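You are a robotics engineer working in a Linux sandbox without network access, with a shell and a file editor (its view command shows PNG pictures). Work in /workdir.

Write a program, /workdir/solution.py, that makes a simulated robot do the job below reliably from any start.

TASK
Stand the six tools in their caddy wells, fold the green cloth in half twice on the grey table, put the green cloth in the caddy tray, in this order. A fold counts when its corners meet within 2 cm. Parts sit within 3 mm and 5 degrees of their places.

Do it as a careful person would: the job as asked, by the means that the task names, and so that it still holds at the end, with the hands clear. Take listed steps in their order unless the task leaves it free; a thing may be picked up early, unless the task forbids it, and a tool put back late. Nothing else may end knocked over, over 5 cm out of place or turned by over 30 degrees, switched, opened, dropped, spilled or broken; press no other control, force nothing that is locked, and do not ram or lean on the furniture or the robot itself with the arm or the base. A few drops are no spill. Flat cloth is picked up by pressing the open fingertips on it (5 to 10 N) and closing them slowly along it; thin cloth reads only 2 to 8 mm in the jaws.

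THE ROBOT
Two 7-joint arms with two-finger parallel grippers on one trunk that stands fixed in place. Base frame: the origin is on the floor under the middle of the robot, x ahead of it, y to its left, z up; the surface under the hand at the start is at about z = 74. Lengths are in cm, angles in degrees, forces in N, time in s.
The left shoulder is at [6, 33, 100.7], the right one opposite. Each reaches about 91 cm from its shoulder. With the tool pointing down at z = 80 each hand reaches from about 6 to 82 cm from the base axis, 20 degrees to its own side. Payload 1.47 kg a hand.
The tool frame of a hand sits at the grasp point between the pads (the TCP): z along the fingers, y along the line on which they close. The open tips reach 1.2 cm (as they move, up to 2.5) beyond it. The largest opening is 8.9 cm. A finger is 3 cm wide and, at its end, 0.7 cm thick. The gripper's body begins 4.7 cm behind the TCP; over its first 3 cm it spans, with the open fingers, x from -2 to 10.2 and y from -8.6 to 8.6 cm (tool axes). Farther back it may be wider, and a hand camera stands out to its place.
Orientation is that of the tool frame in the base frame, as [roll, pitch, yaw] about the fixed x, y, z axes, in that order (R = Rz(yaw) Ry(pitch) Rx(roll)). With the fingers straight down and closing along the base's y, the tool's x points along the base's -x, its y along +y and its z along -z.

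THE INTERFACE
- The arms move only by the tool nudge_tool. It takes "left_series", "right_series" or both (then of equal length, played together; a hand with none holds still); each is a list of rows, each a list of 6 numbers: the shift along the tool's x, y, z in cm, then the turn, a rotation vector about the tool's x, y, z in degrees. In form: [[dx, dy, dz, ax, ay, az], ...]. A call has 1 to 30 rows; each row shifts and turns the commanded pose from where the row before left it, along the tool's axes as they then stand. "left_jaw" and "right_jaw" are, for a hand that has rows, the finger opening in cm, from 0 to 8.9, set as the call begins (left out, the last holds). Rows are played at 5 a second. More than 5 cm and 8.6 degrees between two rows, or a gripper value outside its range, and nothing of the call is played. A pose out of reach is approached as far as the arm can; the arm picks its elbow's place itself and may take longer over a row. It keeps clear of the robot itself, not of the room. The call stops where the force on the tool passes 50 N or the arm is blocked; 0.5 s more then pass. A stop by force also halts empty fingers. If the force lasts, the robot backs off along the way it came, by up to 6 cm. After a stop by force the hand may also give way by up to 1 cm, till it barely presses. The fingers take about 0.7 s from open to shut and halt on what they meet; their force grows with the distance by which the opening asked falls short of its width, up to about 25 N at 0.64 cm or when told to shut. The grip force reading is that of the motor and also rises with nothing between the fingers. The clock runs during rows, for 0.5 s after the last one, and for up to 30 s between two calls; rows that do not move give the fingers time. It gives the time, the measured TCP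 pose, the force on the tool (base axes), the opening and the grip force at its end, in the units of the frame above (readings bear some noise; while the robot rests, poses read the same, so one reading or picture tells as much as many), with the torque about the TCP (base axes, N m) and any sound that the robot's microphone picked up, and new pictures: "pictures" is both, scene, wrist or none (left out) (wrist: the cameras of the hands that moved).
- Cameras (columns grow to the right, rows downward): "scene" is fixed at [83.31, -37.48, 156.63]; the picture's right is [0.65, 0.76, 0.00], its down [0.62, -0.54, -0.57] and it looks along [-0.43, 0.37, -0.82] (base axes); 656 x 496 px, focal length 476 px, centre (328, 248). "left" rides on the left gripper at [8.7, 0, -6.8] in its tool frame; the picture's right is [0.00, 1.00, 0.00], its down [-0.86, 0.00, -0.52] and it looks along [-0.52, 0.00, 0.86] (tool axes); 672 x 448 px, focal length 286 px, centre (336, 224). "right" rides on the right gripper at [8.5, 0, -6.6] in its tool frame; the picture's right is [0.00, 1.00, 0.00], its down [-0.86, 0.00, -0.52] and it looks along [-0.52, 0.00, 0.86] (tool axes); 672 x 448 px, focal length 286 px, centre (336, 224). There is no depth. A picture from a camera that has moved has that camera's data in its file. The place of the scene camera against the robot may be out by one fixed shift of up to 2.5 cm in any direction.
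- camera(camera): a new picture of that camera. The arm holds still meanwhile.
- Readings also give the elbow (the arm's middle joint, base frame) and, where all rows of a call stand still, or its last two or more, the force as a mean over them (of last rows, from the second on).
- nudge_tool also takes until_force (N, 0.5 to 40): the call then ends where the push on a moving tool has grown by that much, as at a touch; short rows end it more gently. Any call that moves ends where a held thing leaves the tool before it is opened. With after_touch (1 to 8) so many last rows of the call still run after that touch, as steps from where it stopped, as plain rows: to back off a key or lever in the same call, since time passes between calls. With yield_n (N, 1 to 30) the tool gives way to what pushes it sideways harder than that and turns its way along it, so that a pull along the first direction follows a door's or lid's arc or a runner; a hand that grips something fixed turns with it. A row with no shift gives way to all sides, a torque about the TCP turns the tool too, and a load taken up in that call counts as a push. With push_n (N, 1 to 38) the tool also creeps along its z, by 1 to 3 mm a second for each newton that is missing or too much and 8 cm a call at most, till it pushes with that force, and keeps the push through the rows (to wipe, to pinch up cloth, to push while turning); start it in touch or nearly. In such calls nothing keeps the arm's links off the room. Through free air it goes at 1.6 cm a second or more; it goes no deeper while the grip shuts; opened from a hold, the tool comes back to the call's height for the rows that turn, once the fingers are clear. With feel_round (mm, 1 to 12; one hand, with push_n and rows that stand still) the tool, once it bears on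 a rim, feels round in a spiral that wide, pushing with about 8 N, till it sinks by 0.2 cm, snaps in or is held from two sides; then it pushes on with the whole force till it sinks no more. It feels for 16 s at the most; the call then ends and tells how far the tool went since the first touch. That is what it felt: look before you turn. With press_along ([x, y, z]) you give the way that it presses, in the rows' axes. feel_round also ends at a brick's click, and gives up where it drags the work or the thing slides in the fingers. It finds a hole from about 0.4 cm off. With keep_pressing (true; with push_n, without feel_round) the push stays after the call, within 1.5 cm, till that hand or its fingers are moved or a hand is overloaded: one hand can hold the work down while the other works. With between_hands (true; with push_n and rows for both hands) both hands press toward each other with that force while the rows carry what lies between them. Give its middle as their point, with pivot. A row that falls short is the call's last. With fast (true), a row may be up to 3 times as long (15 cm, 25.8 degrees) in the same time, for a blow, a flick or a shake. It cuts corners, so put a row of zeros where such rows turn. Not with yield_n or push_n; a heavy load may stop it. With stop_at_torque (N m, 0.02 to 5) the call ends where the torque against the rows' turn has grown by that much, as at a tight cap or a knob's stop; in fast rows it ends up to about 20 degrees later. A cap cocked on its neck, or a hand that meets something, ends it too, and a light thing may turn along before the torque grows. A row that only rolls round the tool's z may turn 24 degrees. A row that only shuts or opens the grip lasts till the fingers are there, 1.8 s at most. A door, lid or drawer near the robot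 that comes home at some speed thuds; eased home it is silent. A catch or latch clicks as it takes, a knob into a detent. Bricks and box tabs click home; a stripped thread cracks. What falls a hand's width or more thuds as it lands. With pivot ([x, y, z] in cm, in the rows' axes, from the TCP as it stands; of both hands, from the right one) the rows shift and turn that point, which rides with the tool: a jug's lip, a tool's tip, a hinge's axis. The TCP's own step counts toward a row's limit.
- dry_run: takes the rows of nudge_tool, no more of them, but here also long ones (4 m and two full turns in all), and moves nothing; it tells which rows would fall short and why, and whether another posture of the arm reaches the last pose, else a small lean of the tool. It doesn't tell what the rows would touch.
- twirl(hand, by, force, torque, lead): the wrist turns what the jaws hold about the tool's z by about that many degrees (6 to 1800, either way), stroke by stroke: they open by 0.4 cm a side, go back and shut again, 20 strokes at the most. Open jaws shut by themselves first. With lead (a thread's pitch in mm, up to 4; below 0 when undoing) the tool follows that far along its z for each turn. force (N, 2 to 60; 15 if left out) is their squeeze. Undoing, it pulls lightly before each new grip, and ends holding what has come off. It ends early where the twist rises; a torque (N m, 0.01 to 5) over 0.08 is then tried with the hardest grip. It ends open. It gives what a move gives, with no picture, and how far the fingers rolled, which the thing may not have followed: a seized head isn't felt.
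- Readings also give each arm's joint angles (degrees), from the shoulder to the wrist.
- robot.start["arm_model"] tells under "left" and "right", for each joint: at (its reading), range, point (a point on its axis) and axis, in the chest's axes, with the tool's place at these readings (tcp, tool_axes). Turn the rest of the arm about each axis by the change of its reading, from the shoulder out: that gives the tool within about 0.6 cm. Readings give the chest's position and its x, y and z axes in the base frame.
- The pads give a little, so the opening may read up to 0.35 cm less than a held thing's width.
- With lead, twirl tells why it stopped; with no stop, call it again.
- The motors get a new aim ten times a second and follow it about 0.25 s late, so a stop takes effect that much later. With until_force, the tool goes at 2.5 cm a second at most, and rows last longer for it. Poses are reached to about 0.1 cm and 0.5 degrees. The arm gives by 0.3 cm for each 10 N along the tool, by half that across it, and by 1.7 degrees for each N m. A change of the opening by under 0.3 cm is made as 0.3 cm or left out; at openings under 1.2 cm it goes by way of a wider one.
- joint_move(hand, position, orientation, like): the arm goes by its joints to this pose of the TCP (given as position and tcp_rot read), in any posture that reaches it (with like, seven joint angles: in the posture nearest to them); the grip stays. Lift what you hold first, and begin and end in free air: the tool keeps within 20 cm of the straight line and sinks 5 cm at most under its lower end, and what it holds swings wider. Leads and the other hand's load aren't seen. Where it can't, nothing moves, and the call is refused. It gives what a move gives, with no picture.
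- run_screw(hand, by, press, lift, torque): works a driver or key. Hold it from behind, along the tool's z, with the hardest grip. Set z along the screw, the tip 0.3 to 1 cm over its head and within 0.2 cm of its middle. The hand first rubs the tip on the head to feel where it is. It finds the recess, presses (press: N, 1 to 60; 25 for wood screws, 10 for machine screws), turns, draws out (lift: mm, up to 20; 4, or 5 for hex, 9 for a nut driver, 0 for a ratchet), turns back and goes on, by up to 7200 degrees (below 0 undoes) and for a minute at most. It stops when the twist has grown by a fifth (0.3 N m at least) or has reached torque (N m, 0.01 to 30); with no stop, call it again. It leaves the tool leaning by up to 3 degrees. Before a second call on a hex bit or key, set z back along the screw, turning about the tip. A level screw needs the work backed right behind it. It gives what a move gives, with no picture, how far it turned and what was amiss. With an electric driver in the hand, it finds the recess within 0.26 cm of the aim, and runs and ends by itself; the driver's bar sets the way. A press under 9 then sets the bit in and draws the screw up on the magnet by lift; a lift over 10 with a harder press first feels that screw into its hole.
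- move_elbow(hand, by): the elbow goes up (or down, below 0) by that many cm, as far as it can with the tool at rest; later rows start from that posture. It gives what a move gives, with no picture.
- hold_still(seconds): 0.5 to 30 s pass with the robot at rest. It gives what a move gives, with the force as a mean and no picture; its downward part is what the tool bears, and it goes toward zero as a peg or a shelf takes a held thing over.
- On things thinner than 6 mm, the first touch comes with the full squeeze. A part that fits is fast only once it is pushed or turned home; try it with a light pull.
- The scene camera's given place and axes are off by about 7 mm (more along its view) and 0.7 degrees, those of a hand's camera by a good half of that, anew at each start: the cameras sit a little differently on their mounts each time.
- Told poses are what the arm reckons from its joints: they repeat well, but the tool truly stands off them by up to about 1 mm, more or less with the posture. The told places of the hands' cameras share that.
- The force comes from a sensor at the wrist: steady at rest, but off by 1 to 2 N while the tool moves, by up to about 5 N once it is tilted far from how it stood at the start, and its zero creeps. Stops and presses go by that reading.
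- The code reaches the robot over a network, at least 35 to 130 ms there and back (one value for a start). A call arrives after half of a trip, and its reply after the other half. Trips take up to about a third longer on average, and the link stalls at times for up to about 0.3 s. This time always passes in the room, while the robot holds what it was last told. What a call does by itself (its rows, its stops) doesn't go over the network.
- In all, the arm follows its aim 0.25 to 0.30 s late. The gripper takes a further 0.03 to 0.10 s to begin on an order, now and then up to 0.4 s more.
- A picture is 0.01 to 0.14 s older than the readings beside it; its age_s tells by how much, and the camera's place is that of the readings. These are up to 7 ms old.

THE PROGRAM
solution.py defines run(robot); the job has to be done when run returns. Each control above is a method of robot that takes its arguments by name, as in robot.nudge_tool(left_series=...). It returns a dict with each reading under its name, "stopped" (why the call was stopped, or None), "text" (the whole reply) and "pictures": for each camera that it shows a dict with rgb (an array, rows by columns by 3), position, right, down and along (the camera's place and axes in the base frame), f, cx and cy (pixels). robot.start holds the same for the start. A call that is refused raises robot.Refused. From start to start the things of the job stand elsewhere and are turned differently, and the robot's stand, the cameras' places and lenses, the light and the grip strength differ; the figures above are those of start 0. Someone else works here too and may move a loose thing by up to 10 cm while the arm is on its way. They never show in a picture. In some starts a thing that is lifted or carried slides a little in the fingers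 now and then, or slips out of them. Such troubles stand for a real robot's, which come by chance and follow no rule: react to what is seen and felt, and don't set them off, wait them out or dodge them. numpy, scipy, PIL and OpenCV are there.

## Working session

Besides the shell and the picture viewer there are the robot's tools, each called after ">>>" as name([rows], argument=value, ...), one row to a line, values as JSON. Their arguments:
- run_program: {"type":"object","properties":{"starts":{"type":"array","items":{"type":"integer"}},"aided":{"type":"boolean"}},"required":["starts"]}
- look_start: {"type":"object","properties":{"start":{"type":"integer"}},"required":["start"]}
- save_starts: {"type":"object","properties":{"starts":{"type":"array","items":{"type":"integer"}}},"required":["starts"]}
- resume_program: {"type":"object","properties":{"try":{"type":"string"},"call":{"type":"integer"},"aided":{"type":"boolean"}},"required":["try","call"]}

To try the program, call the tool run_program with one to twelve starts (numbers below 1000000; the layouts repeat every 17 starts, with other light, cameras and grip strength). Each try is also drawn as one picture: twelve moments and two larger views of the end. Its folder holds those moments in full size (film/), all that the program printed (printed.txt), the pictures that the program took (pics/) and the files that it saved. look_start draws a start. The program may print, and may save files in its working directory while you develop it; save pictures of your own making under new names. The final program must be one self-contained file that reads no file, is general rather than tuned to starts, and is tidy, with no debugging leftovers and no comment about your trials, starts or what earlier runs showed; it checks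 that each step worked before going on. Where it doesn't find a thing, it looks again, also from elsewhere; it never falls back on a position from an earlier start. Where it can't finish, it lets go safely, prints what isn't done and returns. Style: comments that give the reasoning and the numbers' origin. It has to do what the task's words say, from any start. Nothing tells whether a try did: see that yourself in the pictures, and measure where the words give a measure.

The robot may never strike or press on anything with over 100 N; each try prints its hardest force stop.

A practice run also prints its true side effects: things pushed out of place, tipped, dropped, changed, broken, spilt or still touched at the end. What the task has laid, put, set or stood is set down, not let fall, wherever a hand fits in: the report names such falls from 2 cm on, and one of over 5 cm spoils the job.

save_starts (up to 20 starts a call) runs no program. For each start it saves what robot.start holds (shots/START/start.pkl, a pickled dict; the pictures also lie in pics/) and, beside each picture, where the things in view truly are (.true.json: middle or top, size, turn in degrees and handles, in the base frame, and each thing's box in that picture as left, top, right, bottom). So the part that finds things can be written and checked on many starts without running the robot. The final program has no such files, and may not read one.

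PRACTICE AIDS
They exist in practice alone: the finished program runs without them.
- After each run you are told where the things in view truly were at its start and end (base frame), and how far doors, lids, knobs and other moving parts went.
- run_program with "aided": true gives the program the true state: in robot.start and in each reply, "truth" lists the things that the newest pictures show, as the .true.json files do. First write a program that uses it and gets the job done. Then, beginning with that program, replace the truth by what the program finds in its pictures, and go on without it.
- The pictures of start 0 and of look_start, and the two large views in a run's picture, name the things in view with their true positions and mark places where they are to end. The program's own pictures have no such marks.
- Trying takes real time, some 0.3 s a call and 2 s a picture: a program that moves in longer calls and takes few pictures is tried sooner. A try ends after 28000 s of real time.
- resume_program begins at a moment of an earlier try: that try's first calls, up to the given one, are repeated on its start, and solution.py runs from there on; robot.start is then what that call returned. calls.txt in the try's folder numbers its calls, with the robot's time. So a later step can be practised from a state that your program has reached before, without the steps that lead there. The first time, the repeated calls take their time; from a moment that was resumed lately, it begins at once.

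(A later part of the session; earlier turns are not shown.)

```bash
cd /workdir && ls && ls src dev && wc -l src/*.py && cat dev/m_ear2.py && cat dev/logger.py
```

```text
dev
pics
runs
shots
solution.py
src
src_014
src_025
src_029
src_036
src_045
src_048
src_049
start0
viz
dev:
_main.py
_t.py
_v.py
base0.py
base1.py
build.py
corners.py
crop.py
e1.py
e2.py
e3.py
e4.py
e5.py
ear.py
earz.py
ed.py
edge.py
f2.py
flat.py
lam.py
lib.py
logger.py
m_all.py
m_catch.py
m_cloth.py
m_ear.py
m_ear2.py
m_exp.py
m_f2.py
m_sl.py
m_tools.py
mk.py
mock.py
mock2.py
overview.py
p1.py
p1f.py
p2.py
p3.py
p4.py
p4f.py
p5.py
p6.py
p7.py
places.pkl
plan.py
r1.py
s3.sh
s4.sh
sheet.py
show.py
sl.py
sum.sh
sum2.sh
t_cad.py
t_cad2.py
t_col.py
t_ear2.py
t_f1.py
t_f2.py
t_geo.py
t_geo2.py
t_hue.py
t_mid.py
t_near.py
t_out.py
t_plan.py
t_shape.py
t_survey.py
t_tool.py
t_tool2.py
t_tool3.py
t_tool4.py
t_tool5.py
t_tool6.py
t_tray.py
t_tray2.py
t_well.py
top.py
v.sh
x.py
zc.py

src:
caddy.py
cloth_do.py
cloth_see.py
motion.py
tool_do.py
tool_see.py
view.py
work.py
   157 src/caddy.py
   756 src/cloth_do.py
   160 src/cloth_see.py
   237 src/motion.py
   225 src/tool_do.py
   179 src/tool_see.py
   111 src/view.py
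   131 src/work.py
  1956 total

STRICT = False; LIMIT = 560
def run(robot):
    global GRIP, SWEEP
    place = Workplace(Logged(robot)); place.find_caddy()
    for t in place.tools:
        tr = place.arms.robot.truth(t.name)
        if tr: t.foot = on_level(tr['centre'][:2], FLOOR)
    place.calibrate('right')
    c = ClothWork(place); step = c.step
    rng = np.random.default_rng(int(abs(sum(robot.start['left_joint angles']) * 100 + sum(robot.start['right_position']) * 1000 + robot.start['pictures']['left']['f'] * 1000)))
    variants = [(6.5, 3.5), (7.9, 0), (5.5, 4.5)]; k = [int(rng.integers(3))]
    def pick():
        global GRIP, SWEEP
        k[0] += 1; GRIP, SWEEP = variants[k[0] % 3]; log('** variant', GRIP, SWEEP)
    pick()
    def limited(n):
        if place.arms.reading['time_s'] > LIMIT + 60 * c.folds: raise GiveUp('time')
        return step(n)
    def again(outline, box):
        if place.arms.reading['time_s'] > LIMIT - 170: raise GiveUp('folded')
        log('** REDO'); pick(); c.folds, c.fold_way = 0, RIGHT; c.spreading.step(outline, outline.box(RIGHT))
    c.step = limited; c.put_in_tray = again
    try:
        c.run()
        print('DONE'); log('DONE', place.arms.reading['time_s'])
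    except (Setback, GiveUp) as e:
        print('END', e); log('END', e)
    except Exception as e:
        import traceback; log('CRASH', traceback.format_exc()); print('CRASH', e)

import time as _time, pickle as _pickle
np.set_printoptions(precision=2, suppress=True, linewidth=200)
_logf = open('log.txt', 'w', buffering=1)
def log(*a): print(*a, file=_logf)
class Logged:
    """development only: logs every call, keeps the pictures"""
    def __init__(s, robot):
        s._r = robot; s.start = robot.start; s.Refused = robot.Refused; s.n = 0; s.tr = robot.start.get('truth', []); s.last = robot.start
        s.t0 = _time.time()
    def truth(s, name):
        for t in s.tr:
            if t['name'] == name: return t
    def __getattr__(s, name):
        def f(**a):
            t = _time.time()
            r = getattr(s._r, name)(**a)
            s.n += 1
            if 'truth' in r: s.tr = r['truth']
            if 'left_position' in r: s.last = r
            hs = [h for h in ('left', 'right') if h + '_series' in a or a.get('hand') == h]
            o = ' '.join('%s=%s' % (k, v) for k, v in a.items() if not k.endswith('series') and k != 'pictures')
            st = (r.get('stopped') or '')
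            st = 'TOUCH' if 'as much as was asked' in st else st[:90]
            log('  #%d %s w%.0f t%s %s %s' % (s.n, name[:5], _time.time() - s.t0, r.get('time_s'), o, st),
                  *['| %s %s %s F%s g%s %s j7 %s' % (h[0], np.round(Arms.pose(type('A', (Arms,), {'reading': r, '__init__': lambda s: None})(), h), 2).tolist(), len(a.get(h + '_series', [])), r.get(h + '_force'), r.get(h + '_finger_gap'), r.get(h + '_grip_force'), r[h + '_joint angles'][6]) for h in hs if h + '_position' in r])
            known = ('left_', 'right_', 'chest', 'time_s', 'left joints', 'right joints', 'stopped in', 'stops so far')
            for l in r['text'].split('\n'):
                if not l.startswith(known) and l != 'taken': log('      >', l[:260])
            if r.get('pictures'):
                d = {k: v for k, v in s.last.items() if k not in ('pictures', 'text')}
                d['truth'] = s.tr
                d['pictures'] = {c: {**p, 'rgb': cv2.imencode('.png', np.ascontiguousarray(p['rgb'][..., ::-1]))[1]} for c, p in r['pictures'].items()}
                _pickle.dump(d, open('r%03d.pkl' % s.n, 'wb'))
                c = s.truth('green cloth')
                if c: log('      cloth', c.get('own_corners'), c.get('lies_open'), c.get('top_z'))
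            return r
        return f
def DEV_truth(s, tool):
    t = s.arms.robot.truth(tool.name)
    return ('T', t['centre'], t['tilt']) if t else ()
def DEV_corners(s):
    t = s.arms.robot.truth('green cloth')
    return np.array(t['own_corners']) if t else None
def DEV_square(s, middle, way):
    c = DEV_corners(s)
    if c is None: return ()
    l = (c[:, :2] - middle) @ np.array([way, across(way)]).T
    return 'in', np.round(np.c_[15.3 - np.abs(l), c[:, 2] - 74.1], 1).tolist()
def DEV_pinch(s, poses):
    c = DEV_corners(s)
    if c is None: return
    for h, p in poses.items():
        d = np.linalg.norm(c[:, :2] - p[:2], axis=1); k = d.argmin()
        log('  PINCH', h[0], 'ABCD'[k], '%.1f' % d[k], 'closing off diag %.0f' % abs(wrap(p[3] + 90 - heading(p[:2] - c[k, :2]), 180)), 'lean %.0f' % np.linalg.norm(p[4:]))
def DEV_meet(s):
    c = DEV_corners(s)
    if c is None: return ''
    d = np.linalg.norm(c[:, None] - c, axis=2)
    return 'MEET ' + str(np.round(np.sort(d[np.triu_indices(4, 1)]), 1).tolist())
def DEV_state(s, outline, box):
    c = DEV_corners(s); extra = []
    if s.folds:
        extra = [np.array([box.length, box.width, box.misfit]), DEV_meet(s), s.place.caddy.to_own(box.middle)]
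        if c is not None:
            l = np.c_[(c[:, :2] - box.middle) @ box.axes.T, c[:, 2] - TABLE]
            log('  corners', np.round(l[np.argsort(-l[:, 2])], 1).tolist())
    if c is not None and not s.folds and outline.area > 850:
        # how far each true corner is from where a square through the others would put it
        try:
            ideal = [box.corner(*e) for e in ((-1, -1), (-1, 1), (1, 1), (1, -1))]
            pts = np.array([box.to_base(m) for m, _ in ideal])
            log('  ears', *['%s%.1f/%.1f%s' % ('ABCD'[k], np.linalg.norm(pts - c[k, :2], axis=1).min(), ideal[np.linalg.norm(pts - c[k, :2], axis=1).argmin()][1], '^%.1f' % (c[k, 2] - 74.1) if c[k, 2] > 74.25 else '') for k in range(4)])
        except Exception: pass
    log('== %s' % ('spread', 'fold1', 'fold2')[s.folds], round(outline.area), *extra, s.arms.robot.n)
def DEV_shot(s, label):
    s.arms.stay(['right'], 1, pictures='wrist'); c = DEV_corners(s)
    if c is not None: log('**', label, s.arms.gap('right'), DEV_meet(s), np.round(c - s.arms.pose('right')[:3], 1).tolist(), s.arms.reading['right_joint angles'], s.arms.robot.n)
def DEV_aim(s, ends):
    C = DEV_corners(s)
    if C is None: return
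    line = ends[1] - ends[0]; a, b = (C[:, :2] - np.mean(ends, axis=0)) @ line, (C[:, :2] - np.mean(ends, axis=0)) @ across(line)
    pairs = [(int(np.argmax(k * a + b)), int(np.argmax(k * a - b))) for k in (-1, 1)]
    log('** aim1', *['%.1f' % ((e - C[list(p), :2].mean(0)) @ across(unit(line))) for e, p in zip(ends, pairs)])
def DEV_layers(s, box):
    c = DEV_corners(s)
    if c is None: return ''
    l = np.c_[(c[:, :2] - box.middle) @ box.axes.T, c[:, 2] - TABLE]; l = l[np.argsort(-l[:, 2])]
    if s.folds == 2: return ' '.join(str(np.round(p - l[3], 1)) for p in l[:3]) + ' max ' + DEV_meet(s).split()[-1][:-1]
    return ' '.join(str(np.round(p[0] - p[-1], 1)) for p in (l[l[:, 1] > 0], l[l[:, 1] < 0]) if len(p))
STRICT = True; SKIM = 0.2; GRIP = 6.5; SWEEP = 3.5
```

```bash
cd /workdir && cat src/cloth_do.py | sed -n 1,420p
```

```text
# ---------------------------------------------------------------------------
# Handling the cloth
# ---------------------------------------------------------------------------

AHEAD = np.array([1.0, 0.0])
RIGHT = np.array([0.0, -1.0])
LAY_YAWS = {"left": (0, 180), "right": (-330, -160)}  # the cameras keep off the caddy
STAND_BY = pose((34, 14), 102, 90)


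class ClothHands:
    """Pinching, carrying and letting go, in the free part of the table to the right of the caddy."""

    def __init__(self, place):
        self.place, self.arms = place, place.arms
        self.held = {}  # for each hand that holds the cloth, the opening from which it pinched
        self.measure_room()
        self.where = np.array([45.0, self.line - 18])  # where to look for the cloth
        self.laid_at = None                            # the x of the side that was held last
        self.edge = None                               # the x of the table's near edge, once it has been felt

    def measure_room(self):
        """The cloth is laid ahead of x = start and to the right of y = line.

        The left hand has to pass the caddy 3 cm inside that line, leaning over it where its arm is too short.
        """
        place = self.place
        corners = place.caddy.corners()
        rim = np.vstack([np.linspace(a, b, 20) for a, b in zip(corners, np.roll(corners, 1, axis=0))])
        self.balls = np.vstack([np.c_[on_level(rim, RIM - 0.5), np.full(len(rim), 0.5)]]
                               + [tool.balls() for tool in place.tools if tool.foot is not None])
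        self.start = max(place.table.near + 4, 25)
        self.line = min(corners[:, 1].min() - 2.8, -11)
        while min(hand_clearance(in_reach("left", pose((x, self.line - 3), TABLE + 1, yaw)), 3, self.balls)
                  for x in self.start + np.arange(0, 36, 2) for yaw in (0, 90, 180)) < 1.2:
            self.line -= 0.5
        log('work area', self.start, self.line)  # DEV

    def look(self, folds=0):
        """The cloth's outline from straight above, by the right hand's camera; whole, if that can be had."""
        place, z = self.place, (112.0, 104.0, 98.0)[folds]
        elsewhere = [(45, self.line - 22), place.caddy.middle, (62, self.line - 22), (42, self.line - 45)]
        for attempt in range(6):
            for hand in HANDS:
                place.straighten(hand)
            outside = place.caddy.outside(self.where)
            if outside < 6 or self.where[1] > -12:
                place.park("left")
            elif self.arms.pose("left")[1] < STAND_BY[1] - 3:
                place.go(left=place.way_to("left", STAND_BY))
            view = place.look("right", aimed(on_level(self.where, TABLE), z, -180, tilt=18, off=17))
            outline = Outline(view, (TABLE if outside > 0 else FLOOR) + 0.12 * 2 ** folds)
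            if outline.area > 40:
                self.where = outline.middle
                if outline.whole or attempt >= 2:
                    return outline
                z = min(z + 6, 118)
            elif elsewhere:
                self.where, z = np.array(elsewhere.pop(0)), 114
        raise GiveUp("I can't find the cloth")

    def was_held(self, point):
        return self.laid_at is not None and abs(point[0] - self.laid_at) < 6

    def pinch_pose(self, hand, point, closing, opening, partner=None, level=TABLE, shift=(0, 0)):
        """The best pose for a pinch at the point that closes along the heading: its merit, and the pose.

        Out of easy reach the hand leans, but only about the closing line, so that both fingers
        bear on the cloth; they do so with their inner corners then. `partner` is the other
        hand's point, and `shift` how far this one is to slide.
        """
        side = towards(closing + 90)
        side *= np.sign(side @ (point - SHOULDER[hand][:2]))
        options = []
        for turn in (90, -90):
            yaw, room = free_yaw(hand, point, closing + turn)
            for lean in range(0, 30, 2):
                p = pose(point + 1.3 * min(lean / 6, 1) * side, level, yaw, lean * side)
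                if reach_left_over(hand, p) > 1:
                    break
            way = np.linspace(p, p + pose(shift, 0, 0), 1 + int(np.linalg.norm(shift)))
            clearance = min(hand_clearance(q, opening, self.balls) for q in way)
            merit = -0.08 * lean - 0.15 * max(35 - room, 0) - 10 * max(0.8 - clearance, 0)
            merit -= 5 * max(1 - reach_left_over(hand, p), 0) + 5 * max(1 - self.place.table.inside(point), 0)
            merit -= 2 * max(18.5 - dist(point - 8.6 * towards(yaw), SHOULDER[OTHER[hand]][:2]), 0)  # the camera's room
            if partner is not None:
                # Neither the camera nor the forearm may come near the other hand.
                merit -= 0.4 * max(19 - dist(point - 8 * towards(yaw), partner), 0)
                arm = np.linspace(SHOULDER[hand][:2], point, 20)
                merit -= 0.7 * max(15 - np.linalg.norm(arm - partner, axis=1).min(), 0)
                yaw += wrap(-90 - heading(SIDE[hand] * (partner - point)))
            # To come side by side with the other, the hand shouldn't have to twist the cloth.
            options.append((merit - 0.01 * abs(yaw - np.clip(yaw, *LAY_YAWS[hand])), p))
        return max(options, key=lambda option: option[0])

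    def touch_down(self, poses, before, opening):
        """Set the open fingers on the cloth at the poses (by hand), if it still lies as the outline `before` shows."""
        place = self.place
        between, ways = np.mean([p[:2] for p in poses.values()], axis=0), {}
        for hand, p in poses.items():
            # Two hands do their turning 7 cm farther out, where their cameras can't meet.
            out = pose(p[:2] + 7 * unit(p[:2] - between), CLEAR, p[3], p[4:])
            way = place.way_to(hand, out)
            ways[hand] = [in_reach(hand, q, 1) for q in (way[0], way[-1], at_height(p, CLEAR), at_height(p, TABLE + 11))]
        place.go(**ways, jaw=opening, rest=1, look=True)
        for hand, p in poses.items():
            self.check_unmoved(hand, before, p[:2])
        DEV_pinch(self, poses)  # DEV
        self.sink(poses, opening)

    def check_unmoved(self, hand, before, point):
        agreement = before.agreement(Outline(self.place.view(hand), before.z), point)
        log('  same', hand, agreement)  # DEV
        if agreement < 0.75:
            raise Setback("the cloth isn't where it was")

    def sink(self, poses, opening):
        arms = self.arms
        over = {hand: at_height(p, p[2] + 2.5) for hand, p in poses.items()}
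        arms.move(**over, jaw=opening, step=1.5, until_force=4)
        if any(dist(arms.pose(hand)[:2], p[:2]) > 0.6 or arms.pose(hand)[2] > p[2] + 3.5 for hand, p in over.items()):
            raise Setback("a hand doesn't get to the cloth")
        depth = 0.5 + TIP - finger_tips(opening)
        arms.move(**{hand: at_height(p, p[2] - depth) for hand, p in poses.items()}, step=0.45, until_force=3)

    def slide(self, shifts, push):
        """Move the hands over the table while they press on it."""
        self.arms.move(**{hand: self.arms.pose(hand) + pose(shift, 0, 0) for hand, shift in shifts.items()},
                       step=0.6, push_n=push)

    def pinch(self, poses, before, tries, slack=None, slowly=False):
        """Pinch the cloth up, with each (opening, push) of the tries in turn till the fingers hold it.

        Empty fingers shut to under 0.15 cm; cloth keeps them 0.2 or more apart.
        With `slack`, each hand first slides that far.
        """
        arms = self.arms
        self.touch_down(poses, before, tries[0][0])
        for attempt, (opening, push) in enumerate(tries):
            if attempt:
                self.sink(poses, opening)
            arms.stay(poses, 2, push_n=push)
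            if slack:
                self.slide({hand: slack[hand] for hand in poses}, push)
            for jaw in (*np.arange(opening - 0.5, 1.4, -0.5), 0) if slowly else (0,):
                arms.stay(poses, 1, jaw=jaw, push_n=push)
            log('  GRIP', opening, push, *[arms.gap(hand) for hand in poses])  # DEV
            missed = {hand: p for hand, p in poses.items() if arms.gap(hand) < 0.18}
            self.held.update({hand: opening for hand in poses if hand not in missed})
            if missed:
                # Opened on the cloth, the fingers spread out again what they've gathered.
                arms.stay(missed, 1, jaw=opening, push_n=push)
            arms.move(**{hand: at_height(arms.pose(hand), p[2] + 1.5) for hand, p in poses.items()}, step=1)
            poses = missed
            if not missed:
                return
        if self.held:
            self.press_open(6)
        self.rise(missed)
        raise Setback("the fingers missed the cloth")

    def carry(self, **move):
        """A move with the cloth in the fingers."""
        self.place.go(**move)
        self.check_grip()

    def check_grip(self):
        if any(self.arms.gap(hand) < 0.09 for hand in self.held):
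            raise Setback("the cloth slipped out")

    def rise(self, hands):
        self.arms.move(**{hand: in_reach(hand, self.arms.pose(hand) + pose((0, 0), 4, 0), 1) for hand in hands}, step=1.5)

    def release(self, way=np.zeros(2), opening=3.0):
        """Open, draw the fingers off the cloth along `way`, and rise."""
        hands, self.held = list(self.held), {}
        if hands:
            self.arms.stay(hands, jaw=opening)
            self.arms.move(**{hand: in_reach(hand, self.arms.pose(hand) + pose(way, 0.2, 0), 1) for hand in hands}, step=1.5)
            self.rise(hands)

    def press_open(self, push, strokes=None):
        """Let go by undoing the pinch: the fingers open while they bear on the cloth, and may stroke it flat."""
        arms, held = self.arms, self.held
        arms.move(**{hand: at_height(arms.pose(hand), TABLE - 0.5) for hand in held}, step=0.45, until_force=1.5)
        arms.stay(held, 1, push_n=push)
        arms.stay(held, 1, jaw=max(held.values()), push_n=push)
        self.held = {}
        if strokes:
            self.slide(strokes, 2)
        self.rise(held)

    def put_down(self):
        """After a setback: set down what is still held, so that it doesn't fall, and let go."""
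        arms, ways = self.arms, {}
        for hand in self.held:
            p = arms.pose(hand)
            if p[2] > TABLE + 4 and arms.gap(hand) > 0.09:
                xy = np.array([self.start + 6, self.line - 5 - 15 * (hand == "right" and len(ways))])
                high = TABLE + 44 if self.place.caddy.outside(p[:2]) < 4 else p[2]
                # It sinks with a drag toward the robot, so that it isn't crumpled.
                ways[hand] = [in_reach(hand, pose(*way, p[3]))
                              for way in ((p, high), (xy + 20 * AHEAD + 3 * RIGHT, high), (xy, TABLE + 2))]
                self.where, self.laid_at = xy + 10 * AHEAD, None
        if len(ways) == 1:
            empty = OTHER[next(iter(ways))]
            arms.move(**{empty: self.place.way_to(empty, PARKED[empty])})
        if ways:
            arms.move(**ways, step=3)
        self.release()

    def lift_side_by_side(self, x, y, z, spare):
        """Bring the left hand up to x, y, z and the right one beside it, `spare` closer; returns their yaws."""
        left, right = self.arms.pose("left"), self.arms.pose("right")
        apart, turn = dist(left[:2], right[:2]), wrap(-90 - heading(right[:2] - left[:2]))
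        yaws = {hand: np.clip(p[3] + turn, *LAY_YAWS[hand]) for hand, p in zip(HANDS, (left, right))}
        ways = {"left": [], "right": []}
        for share, rise in ((0, 0.3), (0.25, 0.7), (0.5, 1), (0.75, 1), (1, 1)):
            xy = left[:2] + share * ((x, y) - left[:2])
            # The robot keeps its hands 19.5 cm apart.
            reach = max(apart - spare, min(apart, 20)) * towards(-90 - (1 - share) * turn)
            for hand, p, point in zip(HANDS, (left, right), (xy, xy + reach)):
                there = pose(point, p[2] + rise * (z - p[2]), p[3] + share * (yaws[hand] - p[3]))
                ways[hand].append(in_reach(hand, there))
        self.carry(**ways, step=3, rest=1)
        return yaws

    def lay(self, ends, yaws, way, path, step):
        """Carry the cloth along a path of (distance from the hands' ends along `way`, height, lean)."""
        ways = {hand: [in_reach(hand, pose(xy + on * way, z, yaws[hand], -lean * way)) for on, z, lean in path]
                for hand, xy in ends.items()}
        self.carry(**{hand: poses[0] for hand, poses in ways.items()}, step=3, rest=2)
        self.carry(**{hand: poses[1:] for hand, poses in ways.items()}, step=step)

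    def shift_into_reach(self, outline, point):
        """The least shift of the cloth, on the free table, that lets the left hand work upright at the point."""
        shifts = np.array(list(itertools.product(np.arange(-30, 31, 1.5), repeat=2)))
        edge, there = outline.points[::10] + shifts[:, None], point + shifts
        swept = np.min([self.place.caddy.outside(edge - share * shifts[:, None]).min(axis=1) for share in (0, 0.3, 0.6)], axis=0)
        trouble = np.maximum([np.linalg.norm(there - SHOULDER["left"][:2], axis=1) - 70,
                              5 - self.place.caddy.outside(there),
                              30 * (min(2, self.place.caddy.outside(outline.points).min()) - swept),
                              3 * (2 - self.place.table.inside(edge).min(axis=1)),
                              3 * (edge[..., 0].max(axis=1) - self.start - 42)], 0)
        return shifts[np.argmin(np.linalg.norm(shifts, axis=1) + 4 * trouble.sum(axis=0))]

    def drag(self, outline, shift):
        """Slide the cloth over the table under two fingers, which press near the edge that leads."""
        way, options = unit(shift), []
        for on, aside in itertools.product(np.arange(-4, 24, 1.5), (0, -3, 3)):
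            point = outline.centre + on * way + aside * across(way)
            if outline.covers(point + 2.8 * towards(np.arange(0, 360, 45)).T).all():
                options.append((on - abs(aside), point))
        for _, point in sorted(options, key=lambda option: -option[0]):
            merit, p = self.pinch_pose("right", point, heading(way) + 90, 3, shift=shift)
            if merit > -3:
                log('  DRAG', shift)  # DEV
                self.touch_down({"right": p}, outline, 3)
                self.arms.stay(["right"], 2, push_n=5)
                self.slide({"right": shift}, 5)
                self.rise(["right"])
                self.where, self.laid_at = outline.middle + shift, self.laid_at and self.laid_at + shift[0]
                return True
        return False

    def stroke_out(self, outline, corner, inward):
        """Turn out a corner that is turned in on top: the shut fingers skim the cloth toward it and press it flat."""
        arms = self.arms
        p = self.pinch_pose("right", corner + 5.5 * inward, heading(inward), 0, shift=-5 * inward)[1]
        self.touch_down({"right": p}, outline, 0)
        start = arms.pose("right") + pose((0, 0), SKIM, 0)
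        end = start - pose(4.9 * inward, 0, 0)
        arms.move(right=[start, end], step=0.6, rest=1)
        arms.move(right=at_height(end, TABLE - 0.5), step=0.3, until_force=3)
        arms.stay(["right"], 5, push_n=10)
        self.rise(["right"])

    def feel_edge(self):
        """Touch the table's near edge with the side of the shut fingers, 1.5 cm from their middle.

        It's rounded, so the camera places it to half a centimetre only.
        """
        place = self.place
        before = pose((place.table.near - 4.5, EDGE_Y), TABLE - 1.8, -180)
        way = [in_reach("right", p) for p in place.way_to("right", at_height(before, CLEAR))]
        place.go(right=way + [at_height(before, TABLE + 3)], jaw=0)
        place.go(right=before, step=1.5, until_force=4)
        if self.arms.move(right=before + pose((5, 0), 0, 0), step=0.3, until_force=2):
            raise Setback("I can't feel the table's edge")
        self.edge = self.arms.pose("right")[0] + 1.5
        log('** edge', self.edge, place.table.near, self.arms.force('right'))  # DEV
        place.go(right=[before, at_height(before, TABLE + 5)], step=3)

    def tow(self, outline, way, opening, points, turns):
        """Slide the folded cloth under the right hand from the first point through the others, turned so far at each.

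        Cloth grips cloth better than it does the table, so the layers go as one. The fingers
        stand wide apart along `way`, about the cloth's middle, so that the turn doesn't kink it.
        """
        def room(yaw):
            return min(yaw_room("right", point, yaw + turn) for point, turn in zip(points, turns))

        yaw = max(heading(way) + 90 + 180 * np.arange(-4, 2), key=room)
        self.touch_down({"right": in_reach("right", pose(points[0], TABLE, yaw), 1)}, outline, opening)
        self.arms.stay(["right"], push_n=4)
        z = self.arms.pose("right")[2]
        self.arms.move(right=[pose(point, z, yaw + turn) for point, turn in zip(points[1:], turns[1:])],
                       step=1.2, turn=5, push_n=4)
        self.rise(["right"])

    def take_overhang(self, outline, point, way, layers):
        """Grip by its faces what hangs over the table's edge, with the fingertips at the point and facing `way`.

        The lower finger comes up from under the drooping cloth, and then stays put while the other one closes.
        Returns the hand's yaw, at which its camera keeps off the robot's platform.
        """
        arms, place = self.arms, self.place
        yaw = free_yaw("right", point + 15 * way, heading(way) + 90)[0]

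        def lower_tip_at(on, z, opening=6.0, lean=68):
            along, up = towards(lean - 90), towards(lean)
            on, z = np.array([on, z]) + opening / 2 * up + (TIP - finger_tips(opening)) * along
            return pose(point + on * way, TABLE + z, yaw, lean * way)

        place.go(right=place.way_to("right", lower_tip_at(4, 14, lean=10)), jaw=6, rest=1, look=True)
        self.check_unmoved("right", outline, point + 5 * way)
        place.go(right=[lower_tip_at(-2.5, 8, lean=40), lower_tip_at(-4.5, 1.5)], step=3)
        if not arms.move(right=[lower_tip_at(-4.5, -3), lower_tip_at(-0.2, -3), lower_tip_at(-0.1, -0.1)],
                         step=1.2, until_force=4):
            arms.move(right=[arms.pose("right") - pose(5 * way, 0, 0), lower_tip_at(-5.5, 8, lean=40)], step=2)
            raise Setback("a finger met the table's edge")
        for opening in (3.7, 1.5, 0):
            arms.move(right=lower_tip_at(0, 0, opening), jaw=opening, step=1.2)
        DEV_shot(self, 'gripped %d' % layers)  # DEV
        # Flat layers read 0.13 cm each; a hem that has curled under adds as much again.
        if not 0.09 * layers < arms.gap("right") < 0.18 * layers:
            arms.move(right=lower_tip_at(0, 0.1, 3), jaw=3, step=1.2)
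            arms.move(right=[lower_tip_at(-5, 1, 3), lower_tip_at(-5, 10, 3, 20)], step=2)
            raise Setback("the fingers didn't get all layers flat")
        self.held = {"right": 3.0}
        return yaw


# ---------------------------------------------------------------------------
# Spreading the cloth
#
# Cloth that hangs and is then laid down with a drag lies flat, and its own
# corners trail. So the heap is lifted by two tips and laid, then by the side
# that trailed, till it lies open.
# ---------------------------------------------------------------------------

# A finger that stands on a thick part keeps the other off the cloth, so each try is wider and harder.
ON_A_HEAP = ((3.5, 6), (4.5, 10), (6, 12))
DOG_EAR = 0.95  # a corner that looks so blunt is turned in, by 2 cm or more


class Hold:
    """A way to take the cloth with both hands: at two tips of its outline, or by the straight side between them."""

    def __init__(self, hands, outline, a, b):
        self.hands, self.tips = hands, {"left": a, "right": b}
        self.apart, self.along = dist(a.point, b.point), unit(b.point - a.point)
        self.edge, self.inward = outline.between(a, b)
        bulge = np.abs((self.edge - a.point) @ self.inward).max()
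        self.by_side = 26 < self.apart < CLOTH + 2.5 and bulge < 2.2
        # Best is one whole side of the cloth; a tip that was held last may be only a fold.
        self.worth = 0.15 * min(self.apart, 2 * CLOTH - self.apart)
        self.worth += self.by_side * (2 + 2 * np.exp(-((self.apart - CLOTH) / 2.5) ** 2 - (bulge / 2) ** 2))
        self.worth -= sum(0.7 * min(tip.doubt, 3) + 1.5 * hands.was_held(tip.point) for tip in (a, b))
        if self.by_side and outline.area > 0.85 * CLOTH ** 2:
            # An edge that is turned in opens only where it trails, so the cloth is held across its shorter way.
            self.worth += np.clip(CLOTH - 0.5 - Box(outline.points, self.inward).length, 0, 1.5)

    def plan(self, shift=np.zeros(2)):
        """How easy the harder pinch and both are, and their poses, were the cloth shifted so."""
        find = self.side_pose if self.by_side else self.tip_pose
        merits, poses = zip(*(find(hand, self.tips[hand], self.tips[OTHER[hand]], shift) for hand in HANDS))
        return min(merits), sum(merits), dict(zip(HANDS, poses))

    def tip_pose(self, hand, tip, other, shift):
        """A pinch just inside a tip, best with its crease nearly along the line that halves the tip.

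        A crease across the tip stays in the cloth as a dog-ear, so such a pinch is set deeper.
        """
        options = []
        for turn in (25, -25, 0, 45, -45, 70, -70, 90):
            depth = np.clip(0.6 + 1.9 / np.tan(np.radians(tip.angle / 2)), 2.7 + abs(turn) / 60, 4.3)
            merit, p = self.hands.pinch_pose(hand, tip.point + depth * tip.inward + shift, heading(tip.inward) + 90 + turn,
                                             3.5, other and other.point + 3 * other.inward + shift)
            options.append((merit - 1.5 * ((abs(turn) - 20) / 70) ** 2, p))
        return max(options, key=lambda option: option[0])

    def side_pose(self, hand, tip, other, shift):
        """A pinch that closes along the edge, so that it doesn't turn the edge in, and spares the corner.

        The two are 23 cm apart; a sharp tip is made of two layers and gets the wider berth.
        """
        onward = SIDE[hand] * self.along
        inset = (self.apart - 23) * np.clip(0.5 + (other.angle - tip.angle) / 250, 0.35, 0.65)
        on_edge = self.edge[np.abs((self.edge - tip.point) @ onward - inset) < 1.5].mean(axis=0) + shift
        for depth in (0.8, 1.8):
            merit, p = self.hands.pinch_pose(hand, on_edge + depth * self.inward, heading(onward), 3.2, on_edge + 23 * onward)
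            if np.linalg.norm(p[4:]) < 3 or p[4:] @ self.inward > 0:
                break
        return merit, p


class Spreading:
    def __init__(self, hands):
        self.hands, self.arms = hands, hands.arms
        self.chance = np.random.default_rng(0)
        self.widest, self.luck, self.drags = 0.0, 0.0, 0
        self.allowed = 0.9  # by how much ripples may shorten a side of the open cloth
        self.stroked = []   # how blunt the dog-ear was before each stroke since the last lay

    def lies_open(self, outline, box):
        if outline.area < 0.92 * CLOTH ** 2 or np.abs(box.size - CLOTH).max() > 1.5 or box.misfit > 2.5:
            return False
```

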